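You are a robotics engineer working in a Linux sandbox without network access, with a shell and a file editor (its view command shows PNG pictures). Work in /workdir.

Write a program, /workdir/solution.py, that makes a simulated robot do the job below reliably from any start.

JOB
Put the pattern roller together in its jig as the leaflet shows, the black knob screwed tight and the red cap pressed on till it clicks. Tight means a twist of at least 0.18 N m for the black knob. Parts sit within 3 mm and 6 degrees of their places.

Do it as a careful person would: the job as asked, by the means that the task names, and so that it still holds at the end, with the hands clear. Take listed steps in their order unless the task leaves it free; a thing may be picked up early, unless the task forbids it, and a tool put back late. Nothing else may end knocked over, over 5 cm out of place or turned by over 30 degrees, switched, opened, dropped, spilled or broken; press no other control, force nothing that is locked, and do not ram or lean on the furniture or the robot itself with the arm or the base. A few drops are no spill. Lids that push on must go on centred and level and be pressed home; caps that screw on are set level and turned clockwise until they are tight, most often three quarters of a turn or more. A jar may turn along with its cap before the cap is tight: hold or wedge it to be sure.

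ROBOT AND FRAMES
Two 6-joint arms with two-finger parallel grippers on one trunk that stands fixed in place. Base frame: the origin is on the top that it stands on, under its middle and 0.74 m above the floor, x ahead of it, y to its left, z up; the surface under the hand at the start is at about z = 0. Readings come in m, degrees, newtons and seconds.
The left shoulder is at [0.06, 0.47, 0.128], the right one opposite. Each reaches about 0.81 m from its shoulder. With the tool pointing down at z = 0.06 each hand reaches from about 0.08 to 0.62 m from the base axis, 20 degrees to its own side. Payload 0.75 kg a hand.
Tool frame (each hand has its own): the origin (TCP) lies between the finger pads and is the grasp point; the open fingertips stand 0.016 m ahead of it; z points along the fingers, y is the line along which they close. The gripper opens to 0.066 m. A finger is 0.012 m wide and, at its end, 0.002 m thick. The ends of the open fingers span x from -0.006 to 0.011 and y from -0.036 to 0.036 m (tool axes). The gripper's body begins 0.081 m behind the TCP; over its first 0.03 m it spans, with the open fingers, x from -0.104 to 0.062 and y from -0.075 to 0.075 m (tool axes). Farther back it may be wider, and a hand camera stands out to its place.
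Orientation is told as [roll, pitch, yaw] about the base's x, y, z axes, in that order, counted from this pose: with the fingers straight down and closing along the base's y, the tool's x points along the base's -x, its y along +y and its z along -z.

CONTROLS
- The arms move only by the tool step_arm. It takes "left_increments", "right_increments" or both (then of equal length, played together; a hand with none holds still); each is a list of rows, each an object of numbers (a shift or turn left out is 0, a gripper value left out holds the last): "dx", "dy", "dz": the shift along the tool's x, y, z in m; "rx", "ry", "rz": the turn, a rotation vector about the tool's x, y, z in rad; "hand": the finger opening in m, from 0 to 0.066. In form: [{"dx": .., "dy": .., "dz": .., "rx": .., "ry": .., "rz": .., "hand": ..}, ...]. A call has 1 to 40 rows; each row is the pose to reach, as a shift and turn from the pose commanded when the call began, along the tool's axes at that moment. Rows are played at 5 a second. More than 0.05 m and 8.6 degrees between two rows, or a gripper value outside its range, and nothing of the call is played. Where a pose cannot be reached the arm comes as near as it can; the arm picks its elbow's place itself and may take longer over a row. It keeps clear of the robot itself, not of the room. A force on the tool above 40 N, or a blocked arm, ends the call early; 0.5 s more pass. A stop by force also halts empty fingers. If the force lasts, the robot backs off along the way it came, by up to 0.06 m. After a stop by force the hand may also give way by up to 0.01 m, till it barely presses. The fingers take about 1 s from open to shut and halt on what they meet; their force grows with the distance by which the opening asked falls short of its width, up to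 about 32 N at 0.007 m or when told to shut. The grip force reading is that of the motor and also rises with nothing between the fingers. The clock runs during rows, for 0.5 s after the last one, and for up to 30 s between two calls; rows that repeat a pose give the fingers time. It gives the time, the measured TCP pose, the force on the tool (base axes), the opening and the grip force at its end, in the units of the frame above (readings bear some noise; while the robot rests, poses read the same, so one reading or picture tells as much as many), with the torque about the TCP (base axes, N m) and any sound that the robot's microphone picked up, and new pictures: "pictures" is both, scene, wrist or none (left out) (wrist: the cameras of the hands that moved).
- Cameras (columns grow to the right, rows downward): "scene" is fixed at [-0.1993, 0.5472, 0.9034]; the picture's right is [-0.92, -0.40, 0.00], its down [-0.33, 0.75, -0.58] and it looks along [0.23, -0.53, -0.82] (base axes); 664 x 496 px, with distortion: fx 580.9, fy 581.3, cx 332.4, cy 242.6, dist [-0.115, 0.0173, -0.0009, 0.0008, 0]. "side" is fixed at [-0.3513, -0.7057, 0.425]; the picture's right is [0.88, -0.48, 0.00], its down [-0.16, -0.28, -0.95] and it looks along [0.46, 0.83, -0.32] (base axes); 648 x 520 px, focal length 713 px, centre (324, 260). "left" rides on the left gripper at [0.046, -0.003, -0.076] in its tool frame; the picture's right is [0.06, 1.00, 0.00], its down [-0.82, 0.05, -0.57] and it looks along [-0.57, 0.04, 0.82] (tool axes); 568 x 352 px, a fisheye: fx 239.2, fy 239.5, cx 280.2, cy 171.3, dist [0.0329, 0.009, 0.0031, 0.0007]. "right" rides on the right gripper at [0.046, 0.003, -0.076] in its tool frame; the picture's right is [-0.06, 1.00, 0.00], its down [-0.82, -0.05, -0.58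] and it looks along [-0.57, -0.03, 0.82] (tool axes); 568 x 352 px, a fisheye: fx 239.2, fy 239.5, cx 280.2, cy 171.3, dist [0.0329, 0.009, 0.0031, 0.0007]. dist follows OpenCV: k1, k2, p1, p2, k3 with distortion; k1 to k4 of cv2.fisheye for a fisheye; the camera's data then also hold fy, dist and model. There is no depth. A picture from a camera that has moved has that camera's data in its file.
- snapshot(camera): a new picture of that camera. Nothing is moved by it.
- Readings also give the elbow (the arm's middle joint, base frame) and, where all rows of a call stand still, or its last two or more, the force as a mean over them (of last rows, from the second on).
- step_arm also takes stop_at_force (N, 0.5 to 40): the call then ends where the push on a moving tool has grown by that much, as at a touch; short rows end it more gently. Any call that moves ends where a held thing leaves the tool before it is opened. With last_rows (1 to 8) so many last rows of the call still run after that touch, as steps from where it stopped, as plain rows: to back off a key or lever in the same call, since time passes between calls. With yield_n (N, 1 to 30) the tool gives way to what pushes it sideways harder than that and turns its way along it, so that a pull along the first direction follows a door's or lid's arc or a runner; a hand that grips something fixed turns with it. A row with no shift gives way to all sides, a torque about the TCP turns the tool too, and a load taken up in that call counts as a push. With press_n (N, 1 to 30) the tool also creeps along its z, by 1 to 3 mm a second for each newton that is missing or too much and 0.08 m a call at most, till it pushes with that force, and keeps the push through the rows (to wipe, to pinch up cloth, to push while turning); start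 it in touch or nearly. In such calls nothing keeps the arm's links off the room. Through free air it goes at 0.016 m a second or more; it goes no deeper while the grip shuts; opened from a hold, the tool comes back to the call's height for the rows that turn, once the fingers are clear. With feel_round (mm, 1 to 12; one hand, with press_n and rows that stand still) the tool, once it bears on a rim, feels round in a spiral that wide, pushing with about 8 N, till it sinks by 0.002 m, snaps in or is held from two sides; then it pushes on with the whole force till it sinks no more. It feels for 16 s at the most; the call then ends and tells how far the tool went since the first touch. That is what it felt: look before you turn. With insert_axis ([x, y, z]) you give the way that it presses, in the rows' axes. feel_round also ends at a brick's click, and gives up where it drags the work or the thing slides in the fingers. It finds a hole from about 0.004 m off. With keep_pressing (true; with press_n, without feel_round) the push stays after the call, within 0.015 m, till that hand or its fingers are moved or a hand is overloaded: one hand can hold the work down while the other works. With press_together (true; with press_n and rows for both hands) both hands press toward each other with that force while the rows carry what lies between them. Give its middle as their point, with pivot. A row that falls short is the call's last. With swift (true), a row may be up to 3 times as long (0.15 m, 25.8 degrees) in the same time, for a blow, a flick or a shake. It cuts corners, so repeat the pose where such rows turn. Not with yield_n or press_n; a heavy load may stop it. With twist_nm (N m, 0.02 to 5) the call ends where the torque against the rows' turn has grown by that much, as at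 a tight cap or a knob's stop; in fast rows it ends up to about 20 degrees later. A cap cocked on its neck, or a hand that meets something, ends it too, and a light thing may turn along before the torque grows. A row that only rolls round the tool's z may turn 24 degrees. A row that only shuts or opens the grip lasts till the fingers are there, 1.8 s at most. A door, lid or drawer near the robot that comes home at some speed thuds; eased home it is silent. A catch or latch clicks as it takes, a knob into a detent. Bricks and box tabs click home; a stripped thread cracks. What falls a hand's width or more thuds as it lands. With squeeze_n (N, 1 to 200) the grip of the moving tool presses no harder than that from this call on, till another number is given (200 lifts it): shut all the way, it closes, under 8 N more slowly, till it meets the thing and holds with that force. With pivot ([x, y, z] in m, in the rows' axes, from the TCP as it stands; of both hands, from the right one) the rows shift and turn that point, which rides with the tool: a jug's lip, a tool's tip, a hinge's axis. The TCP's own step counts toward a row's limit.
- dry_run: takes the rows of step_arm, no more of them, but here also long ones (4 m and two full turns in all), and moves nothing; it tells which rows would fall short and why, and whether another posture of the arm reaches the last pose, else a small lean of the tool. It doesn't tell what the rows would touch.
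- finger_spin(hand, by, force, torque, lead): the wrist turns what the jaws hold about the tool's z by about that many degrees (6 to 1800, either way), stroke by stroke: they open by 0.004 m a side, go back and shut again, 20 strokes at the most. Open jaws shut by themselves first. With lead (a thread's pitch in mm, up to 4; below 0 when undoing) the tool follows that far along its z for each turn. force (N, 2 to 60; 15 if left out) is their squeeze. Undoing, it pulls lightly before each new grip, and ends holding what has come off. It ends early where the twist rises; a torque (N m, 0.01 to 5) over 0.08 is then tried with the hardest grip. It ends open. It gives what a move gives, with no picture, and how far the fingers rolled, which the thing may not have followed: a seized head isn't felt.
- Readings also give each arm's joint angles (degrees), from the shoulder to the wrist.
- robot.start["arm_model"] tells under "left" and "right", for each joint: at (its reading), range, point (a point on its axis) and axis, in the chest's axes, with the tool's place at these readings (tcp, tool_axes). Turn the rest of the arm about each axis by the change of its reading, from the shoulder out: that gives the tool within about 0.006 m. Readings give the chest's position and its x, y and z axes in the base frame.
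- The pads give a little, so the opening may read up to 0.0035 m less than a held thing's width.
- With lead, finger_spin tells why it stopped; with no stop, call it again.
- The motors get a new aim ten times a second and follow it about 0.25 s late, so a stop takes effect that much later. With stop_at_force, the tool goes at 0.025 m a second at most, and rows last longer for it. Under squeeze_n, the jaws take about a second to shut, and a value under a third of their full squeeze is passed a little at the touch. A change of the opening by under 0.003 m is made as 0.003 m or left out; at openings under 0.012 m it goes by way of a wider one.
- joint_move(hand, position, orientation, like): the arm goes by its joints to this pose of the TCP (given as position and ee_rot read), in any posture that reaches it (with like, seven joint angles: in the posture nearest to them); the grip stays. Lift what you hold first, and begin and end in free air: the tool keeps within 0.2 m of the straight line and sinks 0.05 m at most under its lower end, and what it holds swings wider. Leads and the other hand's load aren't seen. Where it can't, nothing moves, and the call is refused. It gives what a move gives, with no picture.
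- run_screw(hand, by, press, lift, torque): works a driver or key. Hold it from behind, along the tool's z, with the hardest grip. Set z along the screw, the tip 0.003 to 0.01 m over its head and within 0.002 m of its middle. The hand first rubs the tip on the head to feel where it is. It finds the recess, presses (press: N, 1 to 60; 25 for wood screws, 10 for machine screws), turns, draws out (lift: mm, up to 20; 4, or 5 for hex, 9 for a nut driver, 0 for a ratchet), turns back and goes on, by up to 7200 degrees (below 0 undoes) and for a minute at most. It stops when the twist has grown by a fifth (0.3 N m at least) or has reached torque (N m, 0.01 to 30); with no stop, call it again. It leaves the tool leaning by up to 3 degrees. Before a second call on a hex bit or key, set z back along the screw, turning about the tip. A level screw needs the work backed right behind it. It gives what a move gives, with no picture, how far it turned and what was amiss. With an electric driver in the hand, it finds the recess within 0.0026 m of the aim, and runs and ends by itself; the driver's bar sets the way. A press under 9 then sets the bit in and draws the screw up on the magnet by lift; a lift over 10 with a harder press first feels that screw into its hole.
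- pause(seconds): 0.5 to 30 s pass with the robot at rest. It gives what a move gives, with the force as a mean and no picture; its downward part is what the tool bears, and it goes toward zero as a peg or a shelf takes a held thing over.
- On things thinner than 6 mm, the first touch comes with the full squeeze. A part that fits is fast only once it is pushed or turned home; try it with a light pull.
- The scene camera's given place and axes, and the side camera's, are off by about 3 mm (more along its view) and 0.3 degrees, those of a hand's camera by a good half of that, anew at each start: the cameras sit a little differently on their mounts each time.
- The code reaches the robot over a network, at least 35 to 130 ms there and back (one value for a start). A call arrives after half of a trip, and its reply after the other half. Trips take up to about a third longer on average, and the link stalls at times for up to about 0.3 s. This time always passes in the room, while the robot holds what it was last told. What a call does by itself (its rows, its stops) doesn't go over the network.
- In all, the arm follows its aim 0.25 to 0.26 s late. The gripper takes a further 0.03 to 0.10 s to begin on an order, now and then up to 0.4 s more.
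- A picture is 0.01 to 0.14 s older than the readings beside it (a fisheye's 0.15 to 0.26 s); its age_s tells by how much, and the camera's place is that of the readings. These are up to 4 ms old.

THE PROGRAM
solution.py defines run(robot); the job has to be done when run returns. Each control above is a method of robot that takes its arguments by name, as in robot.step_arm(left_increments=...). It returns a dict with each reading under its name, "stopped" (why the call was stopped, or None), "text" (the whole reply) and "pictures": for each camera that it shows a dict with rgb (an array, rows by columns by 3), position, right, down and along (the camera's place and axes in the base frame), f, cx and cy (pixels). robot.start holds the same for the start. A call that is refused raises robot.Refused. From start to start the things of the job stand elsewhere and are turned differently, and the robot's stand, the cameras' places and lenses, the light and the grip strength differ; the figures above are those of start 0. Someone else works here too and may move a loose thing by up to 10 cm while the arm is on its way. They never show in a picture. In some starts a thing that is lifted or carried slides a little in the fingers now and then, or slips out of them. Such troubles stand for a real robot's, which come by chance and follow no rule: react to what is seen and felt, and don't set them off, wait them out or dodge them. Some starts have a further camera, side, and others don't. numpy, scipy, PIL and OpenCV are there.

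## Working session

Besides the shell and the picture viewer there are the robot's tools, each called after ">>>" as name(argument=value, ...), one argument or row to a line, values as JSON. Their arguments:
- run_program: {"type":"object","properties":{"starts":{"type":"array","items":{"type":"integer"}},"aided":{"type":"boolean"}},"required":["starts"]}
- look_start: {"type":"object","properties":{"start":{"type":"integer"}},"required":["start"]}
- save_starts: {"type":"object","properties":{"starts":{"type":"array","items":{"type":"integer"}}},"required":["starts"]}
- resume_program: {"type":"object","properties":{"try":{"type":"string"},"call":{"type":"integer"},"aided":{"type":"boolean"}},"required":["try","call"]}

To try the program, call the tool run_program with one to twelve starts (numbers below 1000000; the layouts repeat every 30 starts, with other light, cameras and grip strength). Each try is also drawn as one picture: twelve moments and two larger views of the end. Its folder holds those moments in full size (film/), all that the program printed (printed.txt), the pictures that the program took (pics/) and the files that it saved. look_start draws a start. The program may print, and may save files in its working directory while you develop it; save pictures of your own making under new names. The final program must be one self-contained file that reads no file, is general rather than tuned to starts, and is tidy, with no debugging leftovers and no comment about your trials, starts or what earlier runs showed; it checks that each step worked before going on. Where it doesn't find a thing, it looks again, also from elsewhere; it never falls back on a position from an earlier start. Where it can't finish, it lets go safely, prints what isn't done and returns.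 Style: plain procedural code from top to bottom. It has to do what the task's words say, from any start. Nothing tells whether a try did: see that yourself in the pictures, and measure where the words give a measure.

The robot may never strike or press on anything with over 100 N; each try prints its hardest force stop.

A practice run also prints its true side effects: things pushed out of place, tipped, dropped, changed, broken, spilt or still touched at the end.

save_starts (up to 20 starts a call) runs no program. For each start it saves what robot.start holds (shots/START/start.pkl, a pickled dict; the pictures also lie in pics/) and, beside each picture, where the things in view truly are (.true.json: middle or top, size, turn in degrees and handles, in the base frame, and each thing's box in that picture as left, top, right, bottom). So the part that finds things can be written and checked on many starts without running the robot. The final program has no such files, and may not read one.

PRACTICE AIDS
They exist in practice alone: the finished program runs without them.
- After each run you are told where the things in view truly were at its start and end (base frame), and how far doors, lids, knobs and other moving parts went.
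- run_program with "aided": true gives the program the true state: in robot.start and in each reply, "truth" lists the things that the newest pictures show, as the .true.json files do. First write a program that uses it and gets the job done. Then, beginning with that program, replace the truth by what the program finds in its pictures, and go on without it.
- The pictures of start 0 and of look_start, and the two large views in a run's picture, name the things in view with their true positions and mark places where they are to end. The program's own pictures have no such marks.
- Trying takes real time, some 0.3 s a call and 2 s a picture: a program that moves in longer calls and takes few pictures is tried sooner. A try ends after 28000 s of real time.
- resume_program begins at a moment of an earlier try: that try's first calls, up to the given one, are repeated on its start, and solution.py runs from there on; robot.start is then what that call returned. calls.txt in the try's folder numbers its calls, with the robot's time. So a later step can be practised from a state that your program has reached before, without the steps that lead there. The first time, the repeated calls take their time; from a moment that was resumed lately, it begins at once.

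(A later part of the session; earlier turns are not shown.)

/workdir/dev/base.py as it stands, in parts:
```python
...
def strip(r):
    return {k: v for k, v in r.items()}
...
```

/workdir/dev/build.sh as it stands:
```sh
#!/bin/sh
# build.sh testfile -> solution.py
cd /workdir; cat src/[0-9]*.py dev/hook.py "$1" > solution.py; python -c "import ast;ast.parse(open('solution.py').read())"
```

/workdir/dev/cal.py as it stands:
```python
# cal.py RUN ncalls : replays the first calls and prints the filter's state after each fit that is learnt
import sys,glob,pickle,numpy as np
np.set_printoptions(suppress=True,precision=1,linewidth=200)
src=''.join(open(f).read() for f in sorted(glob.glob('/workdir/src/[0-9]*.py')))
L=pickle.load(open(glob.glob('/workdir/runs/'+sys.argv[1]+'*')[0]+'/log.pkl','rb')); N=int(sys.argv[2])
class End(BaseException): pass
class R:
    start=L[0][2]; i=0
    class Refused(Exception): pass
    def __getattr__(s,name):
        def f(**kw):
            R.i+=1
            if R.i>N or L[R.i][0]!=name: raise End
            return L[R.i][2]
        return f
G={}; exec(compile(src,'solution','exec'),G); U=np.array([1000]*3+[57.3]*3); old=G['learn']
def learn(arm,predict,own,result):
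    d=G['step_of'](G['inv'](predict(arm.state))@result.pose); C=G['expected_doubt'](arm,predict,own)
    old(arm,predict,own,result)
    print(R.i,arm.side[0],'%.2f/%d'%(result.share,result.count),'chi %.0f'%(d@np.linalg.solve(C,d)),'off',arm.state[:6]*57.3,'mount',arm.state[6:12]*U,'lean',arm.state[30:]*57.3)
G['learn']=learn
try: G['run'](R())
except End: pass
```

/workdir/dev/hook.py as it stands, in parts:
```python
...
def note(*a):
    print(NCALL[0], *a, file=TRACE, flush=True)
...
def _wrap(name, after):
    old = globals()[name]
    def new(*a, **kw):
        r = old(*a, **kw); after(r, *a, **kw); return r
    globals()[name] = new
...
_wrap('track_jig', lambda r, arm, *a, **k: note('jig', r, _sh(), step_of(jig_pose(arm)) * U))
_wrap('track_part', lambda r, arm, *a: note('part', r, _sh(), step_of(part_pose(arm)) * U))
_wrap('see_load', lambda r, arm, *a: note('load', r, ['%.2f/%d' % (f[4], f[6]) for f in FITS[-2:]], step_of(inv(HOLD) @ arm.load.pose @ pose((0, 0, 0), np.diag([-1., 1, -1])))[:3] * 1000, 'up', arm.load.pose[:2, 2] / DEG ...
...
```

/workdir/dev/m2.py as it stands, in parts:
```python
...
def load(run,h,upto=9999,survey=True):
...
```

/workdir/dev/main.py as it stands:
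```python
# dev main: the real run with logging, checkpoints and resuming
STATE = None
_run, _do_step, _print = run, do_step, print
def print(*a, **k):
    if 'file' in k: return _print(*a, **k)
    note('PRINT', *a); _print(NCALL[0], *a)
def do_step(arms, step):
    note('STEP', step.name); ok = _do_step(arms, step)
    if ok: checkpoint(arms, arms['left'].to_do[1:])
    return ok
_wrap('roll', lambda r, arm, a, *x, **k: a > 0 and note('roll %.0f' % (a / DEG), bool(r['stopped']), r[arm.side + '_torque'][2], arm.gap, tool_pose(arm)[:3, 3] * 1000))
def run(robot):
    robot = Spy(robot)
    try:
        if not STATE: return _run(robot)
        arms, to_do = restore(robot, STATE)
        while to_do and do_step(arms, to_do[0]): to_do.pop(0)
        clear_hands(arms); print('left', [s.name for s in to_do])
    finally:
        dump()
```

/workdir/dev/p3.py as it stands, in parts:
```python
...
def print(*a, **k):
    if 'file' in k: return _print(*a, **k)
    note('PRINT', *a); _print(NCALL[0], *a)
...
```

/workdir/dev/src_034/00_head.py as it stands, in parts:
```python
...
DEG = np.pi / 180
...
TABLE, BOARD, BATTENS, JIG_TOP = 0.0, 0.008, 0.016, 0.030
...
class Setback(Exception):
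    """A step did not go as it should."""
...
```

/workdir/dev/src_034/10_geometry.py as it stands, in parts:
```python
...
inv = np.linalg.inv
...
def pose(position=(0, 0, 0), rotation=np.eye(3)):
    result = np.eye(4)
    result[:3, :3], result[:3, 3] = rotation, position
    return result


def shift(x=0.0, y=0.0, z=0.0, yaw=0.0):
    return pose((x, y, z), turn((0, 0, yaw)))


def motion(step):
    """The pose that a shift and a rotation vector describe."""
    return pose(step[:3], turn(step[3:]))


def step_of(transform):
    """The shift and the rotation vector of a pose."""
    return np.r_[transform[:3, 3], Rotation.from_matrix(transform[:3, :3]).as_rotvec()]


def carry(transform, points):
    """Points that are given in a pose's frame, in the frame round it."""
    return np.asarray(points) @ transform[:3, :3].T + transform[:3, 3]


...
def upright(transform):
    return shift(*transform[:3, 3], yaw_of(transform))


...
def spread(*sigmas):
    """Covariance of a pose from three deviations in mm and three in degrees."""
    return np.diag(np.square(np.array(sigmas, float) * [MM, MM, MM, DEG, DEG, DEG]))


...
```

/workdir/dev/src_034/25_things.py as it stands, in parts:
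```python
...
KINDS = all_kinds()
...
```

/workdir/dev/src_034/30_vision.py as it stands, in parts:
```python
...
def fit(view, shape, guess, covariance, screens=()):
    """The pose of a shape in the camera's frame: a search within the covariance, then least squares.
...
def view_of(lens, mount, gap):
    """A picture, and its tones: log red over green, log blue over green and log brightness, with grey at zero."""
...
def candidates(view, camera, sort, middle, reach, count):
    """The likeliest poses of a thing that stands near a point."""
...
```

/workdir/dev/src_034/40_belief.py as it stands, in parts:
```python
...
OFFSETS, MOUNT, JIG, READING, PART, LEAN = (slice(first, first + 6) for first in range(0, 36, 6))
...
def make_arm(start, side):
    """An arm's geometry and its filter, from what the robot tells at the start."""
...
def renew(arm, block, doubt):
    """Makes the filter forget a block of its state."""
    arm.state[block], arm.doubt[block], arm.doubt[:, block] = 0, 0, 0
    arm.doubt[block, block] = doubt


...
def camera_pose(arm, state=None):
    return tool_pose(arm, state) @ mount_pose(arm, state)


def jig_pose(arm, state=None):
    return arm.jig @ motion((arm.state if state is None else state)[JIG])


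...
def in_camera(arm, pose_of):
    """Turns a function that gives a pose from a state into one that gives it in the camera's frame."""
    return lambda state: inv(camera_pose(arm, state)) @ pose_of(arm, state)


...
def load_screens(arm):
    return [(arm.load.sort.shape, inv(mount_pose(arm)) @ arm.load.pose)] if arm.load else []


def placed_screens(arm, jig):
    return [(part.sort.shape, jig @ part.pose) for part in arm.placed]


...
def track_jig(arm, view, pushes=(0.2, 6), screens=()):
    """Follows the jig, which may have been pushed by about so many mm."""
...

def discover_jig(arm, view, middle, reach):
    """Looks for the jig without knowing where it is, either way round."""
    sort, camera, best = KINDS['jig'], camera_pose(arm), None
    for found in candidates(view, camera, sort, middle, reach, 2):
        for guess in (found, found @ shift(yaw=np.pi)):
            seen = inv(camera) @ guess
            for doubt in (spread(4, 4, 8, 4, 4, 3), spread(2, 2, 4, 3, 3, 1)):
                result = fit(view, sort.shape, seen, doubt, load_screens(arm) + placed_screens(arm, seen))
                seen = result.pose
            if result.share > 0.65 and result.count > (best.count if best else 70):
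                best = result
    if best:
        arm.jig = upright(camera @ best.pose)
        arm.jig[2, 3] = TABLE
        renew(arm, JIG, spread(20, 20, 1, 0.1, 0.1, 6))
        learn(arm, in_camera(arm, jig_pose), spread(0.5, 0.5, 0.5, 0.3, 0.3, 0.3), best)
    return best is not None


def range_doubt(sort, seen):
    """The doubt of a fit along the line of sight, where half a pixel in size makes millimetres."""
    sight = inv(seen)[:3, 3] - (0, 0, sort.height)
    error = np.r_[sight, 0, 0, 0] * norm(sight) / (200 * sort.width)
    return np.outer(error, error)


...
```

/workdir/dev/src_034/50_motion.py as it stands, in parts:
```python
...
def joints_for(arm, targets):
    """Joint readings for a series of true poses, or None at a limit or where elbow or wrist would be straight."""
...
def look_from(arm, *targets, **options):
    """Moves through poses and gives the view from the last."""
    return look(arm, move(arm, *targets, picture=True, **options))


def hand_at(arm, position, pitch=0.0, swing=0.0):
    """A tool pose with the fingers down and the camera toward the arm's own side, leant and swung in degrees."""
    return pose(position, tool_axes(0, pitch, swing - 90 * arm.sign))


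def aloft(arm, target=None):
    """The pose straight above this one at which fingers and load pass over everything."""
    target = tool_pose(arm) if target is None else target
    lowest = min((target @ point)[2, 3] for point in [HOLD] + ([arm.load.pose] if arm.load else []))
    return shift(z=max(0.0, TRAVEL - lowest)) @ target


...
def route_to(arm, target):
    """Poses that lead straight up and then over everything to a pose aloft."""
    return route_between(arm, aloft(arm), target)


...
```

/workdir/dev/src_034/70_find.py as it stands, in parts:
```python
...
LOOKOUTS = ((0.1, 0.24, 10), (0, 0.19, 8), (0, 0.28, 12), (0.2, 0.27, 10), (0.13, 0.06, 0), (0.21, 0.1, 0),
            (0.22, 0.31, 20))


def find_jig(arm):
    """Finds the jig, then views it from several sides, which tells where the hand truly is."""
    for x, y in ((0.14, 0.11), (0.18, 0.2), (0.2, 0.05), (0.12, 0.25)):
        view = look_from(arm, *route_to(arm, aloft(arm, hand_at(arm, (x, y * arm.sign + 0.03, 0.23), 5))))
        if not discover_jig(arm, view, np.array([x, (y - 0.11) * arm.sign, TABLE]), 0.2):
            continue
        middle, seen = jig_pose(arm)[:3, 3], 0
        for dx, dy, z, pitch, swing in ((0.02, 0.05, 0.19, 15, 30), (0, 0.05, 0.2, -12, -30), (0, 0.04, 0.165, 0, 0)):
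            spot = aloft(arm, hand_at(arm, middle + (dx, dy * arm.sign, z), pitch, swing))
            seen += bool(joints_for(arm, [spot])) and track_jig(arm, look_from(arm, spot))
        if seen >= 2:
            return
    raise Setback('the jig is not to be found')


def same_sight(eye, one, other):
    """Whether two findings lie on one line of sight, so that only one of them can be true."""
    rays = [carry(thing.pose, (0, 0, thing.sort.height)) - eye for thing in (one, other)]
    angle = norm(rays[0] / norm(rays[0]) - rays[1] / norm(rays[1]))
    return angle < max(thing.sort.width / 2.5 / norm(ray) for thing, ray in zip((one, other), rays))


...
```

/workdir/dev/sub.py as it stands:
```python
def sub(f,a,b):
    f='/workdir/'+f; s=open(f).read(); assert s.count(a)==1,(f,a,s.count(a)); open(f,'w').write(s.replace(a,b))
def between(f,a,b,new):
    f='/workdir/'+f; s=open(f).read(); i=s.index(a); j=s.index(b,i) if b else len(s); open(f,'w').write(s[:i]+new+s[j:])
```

View /workdir/dev/a.png

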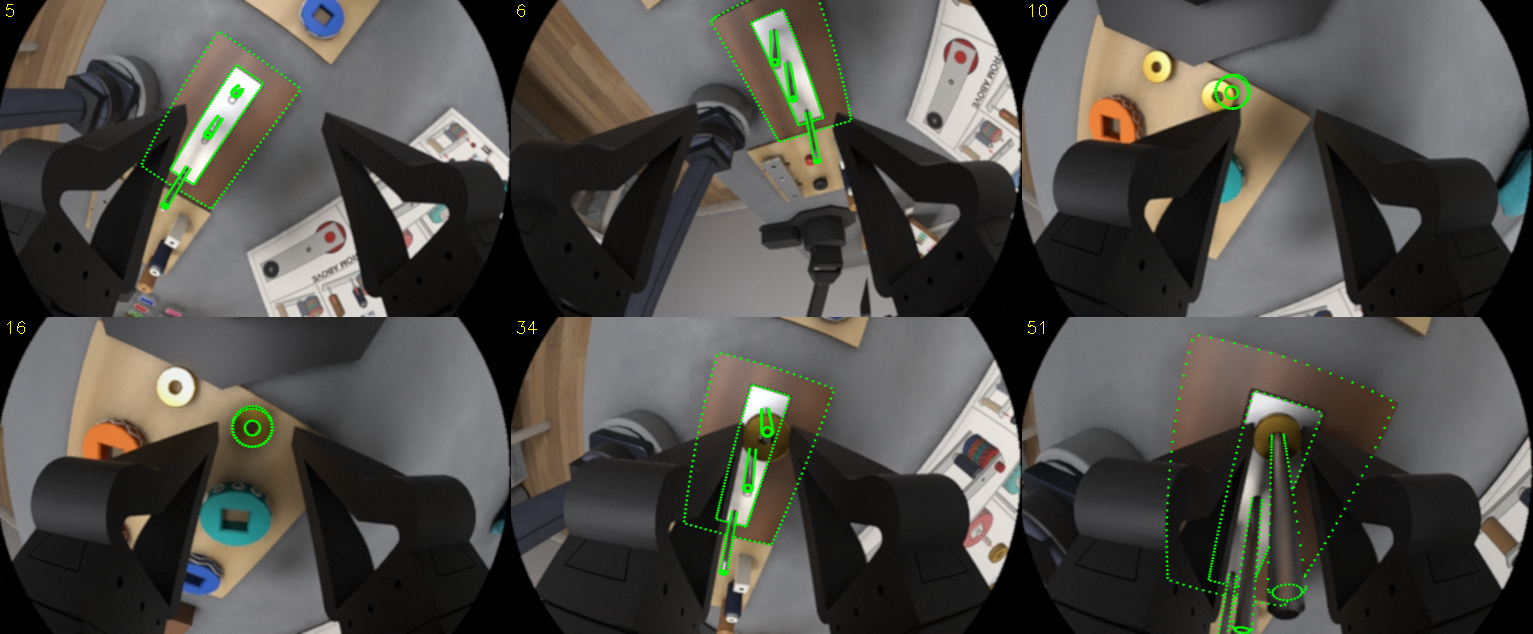

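```bash
cd /workdir; python - <<'E'
import json,glob,collections
S=collections.defaultdict(collections.Counter)
for n in range(30):
    for f in glob.glob('shots/%d/**/*scene*.true.json'%n,recursive=True)[:1]:
        t=json.load(open(f)); t=t['things'] if isinstance(t,dict) else t
        for x in t:
            if 'roller' in x['name'] or 'collar' in x['name'] or 'core' in x['name']: S[x['name']][str(x.get('size'))]+=1
for k,v in S.items(): print(k,dict(v))
E
python dev/ov.py 034_start118 3 2.2 7:jig 34:jig 57:jig; grep -E "^[0-9]+ (jig|PLACED)" runs/034_start118/trace.txt | sed -n '10,60p' | awk '{printf "%s:%s:%s ", $1,$3,$4}'; grep PLACED runs/034_start118/trace.txt | cut -c1-90
```

```text
brass collar {'[0.024, 0.023, 0.008]': 60}
square core {'[0.018, 0.018, 0.056]': 30}
ink roller {'[0.026, 0.025, 0.071]': 30}
pattern roller leaflet {'[0.42, 0.193, 0.265]': 30}
roller frame {'[0.15, 0.036, 0.094]': 30}
roller jig {'[0.19, 0.11, 0.03]': 30}
roller parts board {'[0.2, 0.19, 0.022]': 4}
57:collar:True 60:True:0.86/372 61:True:0.84/342 62:True:0.87/371 75:True:0.81/117 76:True:0.80/116 98:True:0.83/133 98:core:True 114:True:0.78/160 115:True:0.65/191 128:False:0.51/106 130:True:0.69/262 130:blue:ring 142:True:0.76/149 143:True:0.64/180 157:False:0.52/127 159:True:0.73/266 159:orange:ring 169:True:0.75/149 170:True:0.65/182 181:True:0.59/166 183:True:0.72/261 183:teal:ring 197:True:0.71/133 198:True:0.62/169 210:True:0.62/175 212:True:0.71/251 212:red:ring 238:True:0.63/145 239:True:0.63/153 250:True:0.57/161 252:True:0.70/221 252:collar:True 266:True:0.85/129 267:True:0.80/115 288:True:0.84/245 288:grip:True 299:True:0.93/131 300:True:0.91/103 321:True:0.86/135 321:ink:roller 336:True:1.00/35 337:True:1.00/33 348:True:0.75/80 348:side:plate 358:True:0.70/48 359:True:0.94/29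 372:True:1.00/28 372:red:cap 392:True:0.95/77 393:True:0.95/74 57 PLACED collar True 0.90/79 [-0.1 57.7 39.1  0.4  0.1  0. ]
98 PLACED core True 0.82/71 [ 0.1 57.7 40.3  0.1 -0.2  0.1]
130 PLACED blue ring True 0.90/61 [-0.4 57.6 46.8 -0.4 -0.4 -2.1]
159 PLACED orange ring True 0.85/51 [ 0.  56.7 59.3 -0.2 -0.1  0. ]
183 PLACED teal ring True 0.82/49 [ 0.4 56.7 73.1 -0.1 -0.1 -0. ]
212 PLACED red ring True 0.74/57 [ 0.3 58.1 80.8 -0.2 -0.1  1.1]
252 PLACED collar True 0.88/87 [  0.1  58.2 101.6  -0.3  -0.3   0. ]
288 PLACED grip True 0.96/129 [  0.4 -57.   30.   -0.   -0.1   0. ]
321 PLACED ink roller True 0.92/140 [ 0.2 18.7 32.1  0.4 -0.3 -0. ]
348 PLACED side plate True 0.99/145 [  0.6  -0.2 102.1  -0.5  -0.   -0.1]
372 PLACED red cap True 0.97/58 [  0.   56.4 110.9   0.7  -0.1   0. ]
408 PLACED knob True 0.80/101 [  0.3 -57.9 115.4  -0.3  -0.8   0. ]
```

View /workdir/dev/a.png

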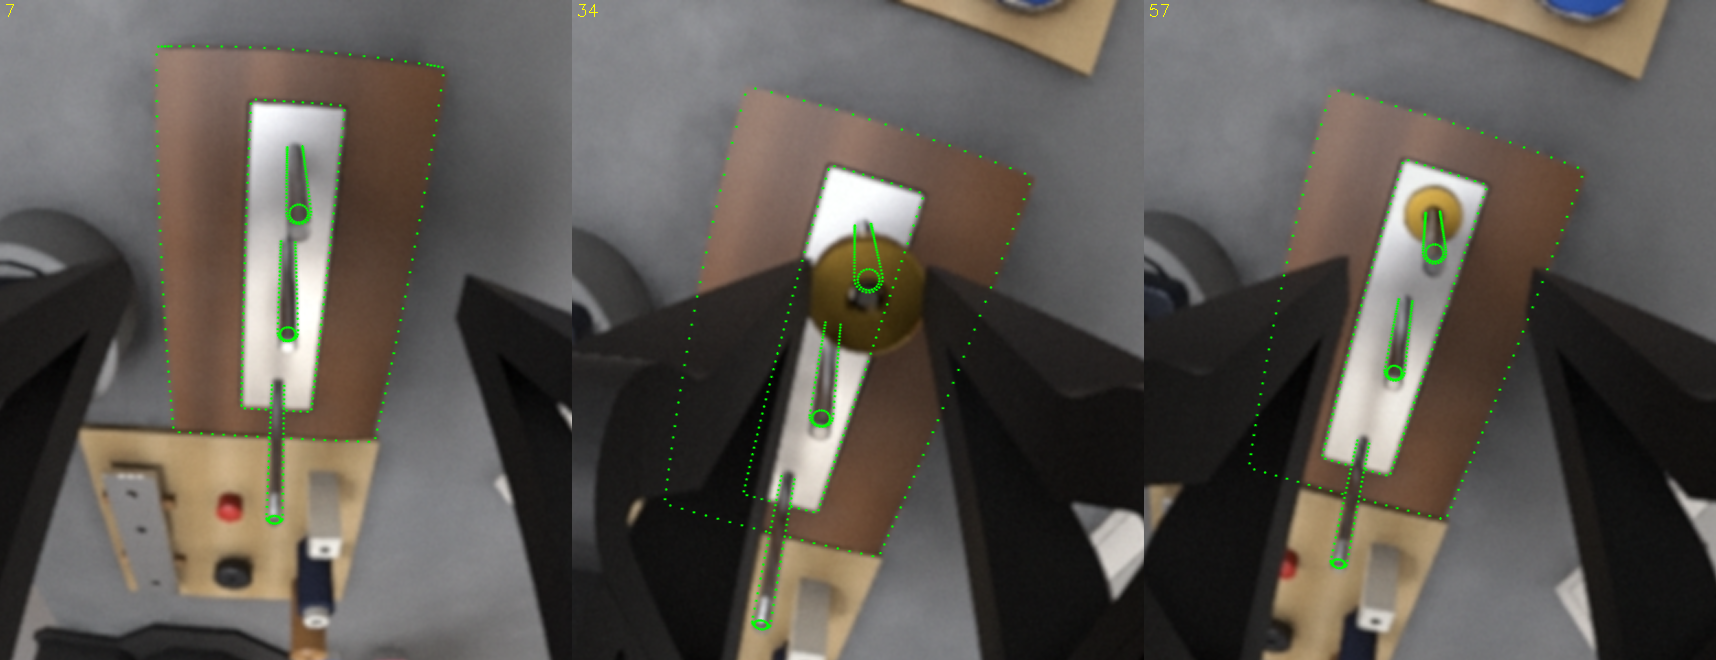

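```bash
cd /workdir; cat > dev/jigmin.py <<'E'
import sys,glob,pickle,numpy as np
np.set_printoptions(suppress=True,precision=1,linewidth=200)
exec(''.join(open(f).read() for f in sorted(glob.glob('/workdir/src/[0-7]*.py'))))
U=np.array([1000]*3+[57.3]*3)
d=glob.glob('/workdir/runs/'+sys.argv[1]+'*')[0]; L=pickle.load(open(d+'/log.pkl','rb')); F=pickle.load(open(d+'/fits.pkl','rb'))
for i in map(int,sys.argv[2:]):
    side,lens=list(L[i][2]['pictures'].items())[0]; arm=make_arm(L[0][2],side)
    view=view_of(lens,arm.mount,L[i][2][side+'_finger_gap'])
    P=max((f for f in F if f[0]==i and f[1]=='jig'),key=lambda f:f[-1])[5]
    rng=np.random.default_rng(1); out=[]
    for k in range(14):
        # turn about the middle of the frame
        c=shift(z=0.03); g=P@c@motion(np.r_[0,0,rng.normal()*0.003,rng.normal(size=2)*2.5*DEG,0]*(k>0))@inv(c)
        r=fit(view,KINDS['jig'].shape,g,spread(2,2,4,1.5,1.5,1))
        out.append((r.count,round(r.share,2),step_of(inv(P@c)@r.pose@c)*U))
    print('call',i); seen=[]
    for n,s,e in sorted(out,key=lambda o:-o[0]):
        if not any(abs(e-x).max()<0.6 for x in seen): seen.append(e); print('  ',n,s,e,sum(abs(o[2]-e).max()<0.6 for o in out))
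E
python dev/jigmin.py 034_start118 4 5 6 7
```

```text
call 4
   357 0.8 [ 0.  -0.1  1.7  2.3 -0.   0. ] 4
   347 0.77 [ 0.   0.   0.2 -0.  -0.  -0. ] 5
   337 0.75 [-0.  -0.3 -1.4  0.1  0.  -0. ] 1
   337 0.75 [ 0.  -0.   1.2 -0.5 -0.1 -0. ] 1
   335 0.74 [ 0.1  0.1  2.2 -0.8 -0.1  0. ] 1
   325 0.72 [ 0.   0.2 -1.3 -2.5  0.   0. ] 1
   287 0.63 [ 0.1  0.3 -4.5 -3.  -0.1 -0.1] 1
call 5
   331 0.85 [-0.  -2.   2.5  2.1  0.3 -0.2] 10
   281 0.72 [ 0.  -2.   4.3 -1.  -0.  -0.1] 2
   254 0.63 [ 0.2 -0.3 -0.7 -4.7  0.  -0.6] 2
call 6
   341 0.81 [-0.2  0.1 -1.2  2.   0.  -0.2] 8
   314 0.75 [-0.4 -0.3 -4.   0.1  0.5 -0.2] 3
   308 0.73 [-0.3 -0.4 -3.2 -0.4  0.5 -0.2] 2
   288 0.69 [-0.1 -0.2 -0.6 -0.5  0.5 -0.2] 1
   280 0.66 [-0.4 -0.9 -6.6 -1.2  0.5 -0.3] 1
call 7
   382 0.85 [ 0.1 -0.9  0.6  1.9  0.1 -0.1] 7
   350 0.78 [ 0.  -0.4 -0.8  0.1 -0.1 -0.1] 4
   335 0.75 [ 0.1 -0.7 -0.1 -0.4 -0.  -0. ] 2
   294 0.67 [-0.2 -0.3 -3.2 -1.7  0.2  0.1] 2
```

```bash
cd /workdir; cat > dev/jigmin2.py <<'E'
import sys,glob,pickle,numpy as np
np.set_printoptions(suppress=True,precision=1,linewidth=200)
exec(''.join(open(f).read() for f in sorted(glob.glob('/workdir/src/[0-7]*.py'))))
U=np.array([1000]*3+[57.3]*3)
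for d in sorted(glob.glob('/workdir/runs/'+sys.argv[1]+'_*')):
    L=pickle.load(open(d+'/log.pkl','rb')); F=pickle.load(open(d+'/fits.pkl','rb')); row=[]
    for side in ('left','right'):
        calls=[i for i in range(1,len(L)) if side in L[i][2].get('pictures',{})][:4]
        for i in calls:
            lens=L[i][2]['pictures'][side]; arm=make_arm(L[0][2],side)
            view=view_of(lens,arm.mount,L[i][2][side+'_finger_gap'])
            fs=[f for f in F if f[0]==i and f[1]=='jig']
            if not fs: row.append('none'); continue
            P=max(fs,key=lambda f:f[-1] if np.isscalar(f[-1]) else f[3].sum())[5]
            scr=[(KINDS['collar'].shape,P@shift(0,.057,.031))]*(side=='right')
            out=[]
            for t in (-3,-1.5,0,1.5,3):
                c=pose(carry(P,(0,0,.03))); g=c@motion(np.r_[0,0,0,t*DEG,0,0])@inv(c)@P
                r=fit(view,KINDS['jig'].shape,g,spread(2,2,4,1,1,1),scr); out.append((r.count,step_of(inv(P)@r.pose)[3]/DEG))
            n,e=max(out); other=max([o[0] for o in out if abs(o[1]-e)>1] or [0])
            row.append('%4.1f/%2.0f'%(e,100-100*other/n if other else 99))
    print(d[-3:],' '.join(row),flush=True)
E
(python dev/jigmin2.py 034 > /tmp/a.txt &  python dev/jigmin2.py 032 > /tmp/b.txt; wait); cat /tmp/a.txt /tmp/b.txt
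```

```text
113 -0.2/ 7  0.1/99 -0.1/12  0.0/16 -0.2/99  0.3/15  0.0/ 7  0.2/99
114 -0.1/ 9  0.1/20 -0.1/12 -0.0/ 8 -0.1/ 8  0.1/13 -0.1/99 -0.2/ 9
115  0.0/ 6 -0.1/99 -0.2/99  0.0/14 -0.2/ 8  0.2/ 7  0.1/99  0.4/11
116 -0.0/ 5 -0.0/99 -0.1/ 8 -0.3/ 9 -0.0/ 9  0.4/ 9  0.2/99  0.0/99
117 -0.2/ 7 -0.0/99 -0.1/ 9 -0.1/10  0.4/18  0.2/11  0.2/13  0.2/14
118  2.4/ 3  2.1/14  2.0/ 9  1.9/ 7 -0.2/ 8  0.3/13  0.1/99  0.2/ 7
119 -0.0/ 7  0.1/99 -0.2/ 5  0.2/ 5 -0.5/ 6  0.3/12  0.1/99  0.1/99
120  0.0/ 4  0.2/99 -0.2/99  0.0/12 -0.0/99  0.2/12 -0.2/99 -0.1/99
121  0.0/ 4 -0.0/99 -0.0/ 9 -0.1/ 8  0.2/13  0.0/99  0.0/11 -0.2/16
122 -0.2/ 7  0.1/99 -0.1/10 -0.1/99  0.1/ 8 -0.0/99  0.1/99 -0.1/99
123 -0.2/ 4  0.2/99 -0.1/11 -0.0/12 -0.2/ 7  0.2/99 -0.0/99  0.1/99
124  0.0/ 5  0.1/99 -0.2/ 8 -0.1/13 -0.3/ 8  0.1/99  0.2/99 -0.1/11
101 -0.2/14 -0.1/99  0.1/ 8 -0.2/11 -0.2/ 8 -0.1/20  0.2/99 -0.0/19
103  0.2/ 7  0.1/99 -0.1/ 6  0.0/12  0.4/ 8 -0.0/99  0.1/15  0.0/99
104 -0.1/10 -0.1/99 -0.4/ 7 -0.1/10 -0.2/ 9  0.3/13 -0.1/ 3  0.1/13
105 -0.1/ 8 -0.1/99 -0.2/99  0.0/10  0.1/99  0.2/99  0.3/99  0.1/99
106 -0.1/ 8  0.2/99 -0.6/ 6 -0.1/11  0.3/ 8 -0.1/10 -0.1/99  0.1/ 9
107  0.0/ 4  0.0/99  0.0/99 -0.0/14  0.1/ 7  0.2/11  0.1/99 -0.0/99
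108  0.0/ 8  0.0/20 -0.3/ 8 -0.2/17  0.0/11  0.1/12  0.2/99  0.1/99
109  2.0/ 8  1.8/13  1.1/14  1.1/13 -0.0/ 9  0.3/99 -0.1/99 -0.0/17
110 -0.1/10 -0.0/99  0.0/ 7 -0.1/11 -0.2/ 3 -0.0/99 -0.0/ 2  0.3/99
111  0.1/ 7  0.1/99 -0.5/ 6 -0.1/15 -0.0/ 9 -0.1/99  0.1/99 -0.2/ 7
112 -0.2/10  0.1/21 -0.1/16 -0.1/19 -0.1/ 9  0.1/ 9  1.2/ 1 -0.1/ 7
t79 -0.1/12  0.1/99 -0.2/15  0.1/12  0.0/12 -0.0/99  0.2/16  0.1/15
```

```bash
cd /workdir; python - <<'E'
import sys; sys.path.insert(0,'/workdir/dev')
from sub import *
between('src/40_belief.py','def discover_jig','def range_doubt','''def fit_jig(arm, view, seen):
    """The best fit of the jig near a rough pose. Its outline alone suits more than one tilt, so several are tried."""
    shape = KINDS['jig'].shape
    seen = fit(view, shape, seen, spread(4, 4, 8, 4, 4, 3), load_screens(arm) + placed_screens(arm, seen)).pose
    middle, screens = pose(carry(seen, (0, 0, JIG_TOP))), load_screens(arm) + placed_screens(arm, seen)
    guesses = [middle @ motion((0, 0, 0, tilt * DEG, 0, 0)) @ inv(middle) @ seen for tilt in (-3, -1.5, 0, 1.5, 3)]
    return max((fit(view, shape, guess, spread(2, 2, 4, 1, 1, 1), screens) for guess in guesses), key=edge_count)


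def edge_count(result):
    return result.count * (result.share > 0.65)


def discover_jig(arm, view, middle, reach):
    """Looks for the jig without knowing where it is, either way round, and takes it roughly into the filter."""
    camera = camera_pose(arm)
    guesses = [found @ shift(yaw=yaw) for found in candidates(view, camera, KINDS['jig'], middle, reach, 2)
               for yaw in (0, np.pi)]
    best = max((fit_jig(arm, view, inv(camera) @ guess) for guess in guesses), key=edge_count, default=None)
    if best is None or edge_count(best) < 70:
        return False
    arm.jig = upright(camera @ best.pose)
    arm.jig[2, 3] = TABLE
    renew(arm, JIG, spread(20, 20, 1, 0.1, 0.1, 6))
    learn(arm, in_camera(arm, jig_pose), spread(2, 2, 4, 2.5, 1, 1), best)
    return True


def fix_jig(arm, view):
    """Takes a close view of a jig that is known roughly into the filter."""
    predict = in_camera(arm, jig_pose)
    best = fit_jig(arm, view, predict(arm.state))
    if edge_count(best) < 70:
        return False
    learn(arm, predict, spread(0.3, 0.3, 0.4, 0.2, 0.2, 0.2), best)
    return True


''')
between('src/70_find.py','def find_jig','def same_sight','''# Views of the jig: ahead of it, to the hand's own side of it, height, and the tool's pitch and swing.
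JIG_VIEWS = ((0.02, 0.05, 0.19, 15, 30), (0, 0.05, 0.2, -12, -30), (0, 0.04, 0.165, 0, 0), (0.015, 0.11, 0.23, 5, 0))


def find_jig(arm):
    """Finds the jig, then views it from several sides, which tells where the hand truly is."""
    for x, y in ((0.14, 0.11), (0.18, 0.2), (0.2, 0.05), (0.12, 0.25)):
        view = look_from(arm, *route_to(arm, aloft(arm, hand_at(arm, (x, y * arm.sign + 0.03, 0.23), 5))))
        if not discover_jig(arm, view, np.array([x, (y - 0.11) * arm.sign, TABLE]), 0.2):
            continue
        middle, seen = jig_pose(arm)[:3, 3], 0
        for dx, dy, z, pitch, swing in JIG_VIEWS:
            spot = aloft(arm, hand_at(arm, middle + (dx, dy * arm.sign, z), pitch, swing))
            if joints_for(arm, [spot]):
                view = look_from(arm, spot)
                seen += track_jig(arm, view) if seen else fix_jig(arm, view)
        if seen >= 2:
            return
    raise Setback('the jig is not to be found')


''')
sub('src/70_find.py','''(0.22, 0.31, 20))


# Views''','''(0.22, 0.31, 20))

# Views''')
sub('dev/hook.py',"_wrap('track_part'","_wrap('fix_jig', lambda r, arm, *a, **k: note('jig', r, '%.2f/%d' % max((f[4], f[6]) for f in FITS[-5:]), 'fix', step_of(jig_pose(arm)) * U))\n_wrap('track_part'")
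E
python dev/cal.py 034_start118 7; python dev/cal.py 032_start109 7;  python dev/cal.py 034_start113 7
```

```text
0 l 1.00/116 chi 1 off [-0. -0. -0. -0. -0. -0.] mount [-1.4 -0.2 -0.1 -0.   0.1  0.1] lean [-0. -0.]
0 r 0.99/115 chi 5 off [-0. -0. -0. -0. -0. -0.] mount [-0.6 -3.1 -2.8 -0.  -0.1  0.2] lean [-0. -0.]
4 l 0.80/356 chi 0 off [ 0.1  0.   0.  -1.2 -0.1 -0.1] mount [-1.4 -0.2 -0.1 -0.   0.1  0.1] lean [ 0.  -0.1]
5 l 0.84/309 chi 1 off [ 0.2  0.2  0.1 -1.5 -0.7  0.3] mount [-1.4 -0.2 -0.1 -0.   0.1  0.1] lean [ 0.1 -0. ]
6 l 0.80/338 chi 3 off [ 0.3  0.2 -0.2 -1.  -0.6  2.4] mount [-1.4 -0.3 -0.1 -0.1  0.1  0.1] lean [ 0.2 -0.1]
7 l 0.83/373 chi 1 off [ 0.3  0.3 -0.2 -0.8 -0.4  2.2] mount [-1.5 -0.3 -0.1 -0.1  0.1  0.1] lean [ 0.2 -0.2]
0 l 0.86/100 chi 1 off [-0. -0. -0. -0. -0. -0.] mount [ 0.1  0.4 -2.4  0.   0.1 -0.1] lean [-0. -0.]
0 r 1.00/116 chi 3 off [-0. -0. -0. -0. -0. -0.] mount [ 0.8 -0.1  4.7 -0.1 -0.1  0.1] lean [-0. -0.]
4 l 0.91/403 chi 4 off [-0.4 -0.2 -0.2  3.6 -0.6  0.2] mount [ 0.2  0.4 -2.4 -0.   0.1 -0.1] lean [-0.2  0.1]
5 l 0.91/356 chi 4 off [-0.7 -0.  -0.1  4.6 -2.6 -1.8] mount [ 0.2  0.4 -2.4 -0.   0.1 -0.1] lean [-0.1  0.2]
6 l 0.87/360 chi 0 off [-0.7 -0.  -0.1  4.5 -2.5 -2.3] mount [ 0.2  0.4 -2.4 -0.   0.1 -0.1] lean [-0.1  0.2]
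7 l 0.91/408 chi 2 off [-0.7 -0.  -0.1  4.8 -2.5 -2.4] mount [ 0.1  0.3 -2.4 -0.   0.1 -0.1] lean [-0.1 -0.1]
0 l 0.92/107 chi 1 off [0. 0. 0. 0. 0. 0.] mount [-1.1 -0.5  0.1 -0.1  0.1 -0. ] lean [0. 0.]
0 r 0.90/104 chi 2 off [0. 0. 0. 0. 0. 0.] mount [-1.4 -1.2 -1.3 -0.1 -0.1  0.1] lean [0. 0.]
4 l 0.86/379 chi 1 off [ 0.2  0.   0.  -1.7 -0.3 -0.1] mount [-1.1 -0.5  0.1 -0.1  0.1 -0. ] lean [ 0.  -0.1]
5 l 0.86/354 chi 2 off [ 0.4  0.1  0.  -2.3 -0.6  2. ] mount [-1.1 -0.5  0.1 -0.1  0.1 -0. ] lean [ 0.1 -0.1]
6 l 0.86/360 chi 3 off [ 0.5  0.1  0.1 -1.6 -0.7  4.6] mount [-1.1 -0.6  0.1 -0.2  0.1 -0.1] lean [ 0.1 -0.1]
7 l 0.89/389 chi 1 off [ 0.4  0.   0.2 -1.4 -0.7  4.5] mount [-1.1 -0.6  0.1 -0.2  0.1 -0.1] lean [ 0.1 -0.2]
```

```bash
cd /workdir; cat > dev/entry.py <<'E'
import sys,glob,re,numpy as np,collections
E={'red cap':(57,119),'collar':(57,119),'knob':(-58,117),'core':(57,119),'grip':(-58,117),'ink roller':(17,109),'side plate':(0,119)}
R=collections.defaultdict(list)
for run in sys.argv[1:]:
  for r in sorted(glob.glob('runs/%s_start*'%run)):
    name=None; seq=[]
    def flush():
        if name in E and seq:
            y0,z0=E[name]; a=np.array(seq)
            if a[0,2]<z0+3 and a[0,2]>z0-8 and len(a)>1:
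                k=np.argmin(abs(a[:,2]-z0+0.5)); R[name].append((a[:,2].min()<z0-(5 if name!='knob' else -0.5),a[k,0],a[k,1]-y0,r[-3:]))
        seq.clear()
    for l in open(r+'/trace.txt'):
        w=l.split()
        if w[1]=='STEP': flush(); name=' '.join(w[2:])
        elif w[1]=='mv' and w[3]=='c' and 'foot' in l: seq.append([float(x) for x in l.split('foot')[1].strip(' []\n').split()][:3])
        elif w[1]=='mv': flush()
for n,v in R.items():
    print(n,'tries',len(v),'missed',sum(not x[0] for x in v),' '.join('%s(%.1f,%.1f)'%(x[3],x[1],x[2]) for x in v if not x[0]))
    a=np.array([x[1:3] for x in v if x[0]]); print('   in: mean',a.mean(0).round(2),'min',a.min(0),'max',a.max(0).round(1))
E
python dev/entry.py 026 032 034
```

```text
collar tries 72 missed 0 
   in: mean [-0.01 -0.04] min [-1.4 -1.2] max [1.2 1.6]
core tries 36 missed 0 
   in: mean [0.18 0.16] min [-1.2 -1.4] max [1.4 2.2]
grip tries 36 missed 0 
   in: mean [-0.02  0.32] min [-0.8 -0.8] max [0.8 1.1]
ink roller tries 36 missed 0 
   in: mean [-0.06  0.04] min [-0.8 -1.2] max [1.1 1.2]
side plate tries 35 missed 0 
   in: mean [-0.04 -0.11] min [-1.2 -1.5] max [1.1 0.8]
red cap tries 42 missed 8 t71(0.7,0.8) t77(0.1,2.0) t77(0.3,1.4) 111(-0.2,0.6) 111(-0.1,0.6) 111(0.4,2.0) 119(-0.4,-0.2) 121(0.7,0.1)
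   in: mean [0.11 0.  ] min [-0.9 -1.7] max [1.3 1.1]
knob tries 35 missed 0 
   in: mean [-0.13  0.26] min [-0.7 -1. ] max [0.3 1.5]
```

```bash
cd /workdir; cp -r src dev/src_035
sh dev/build.sh dev/main.py
```

```text
(no output)
```

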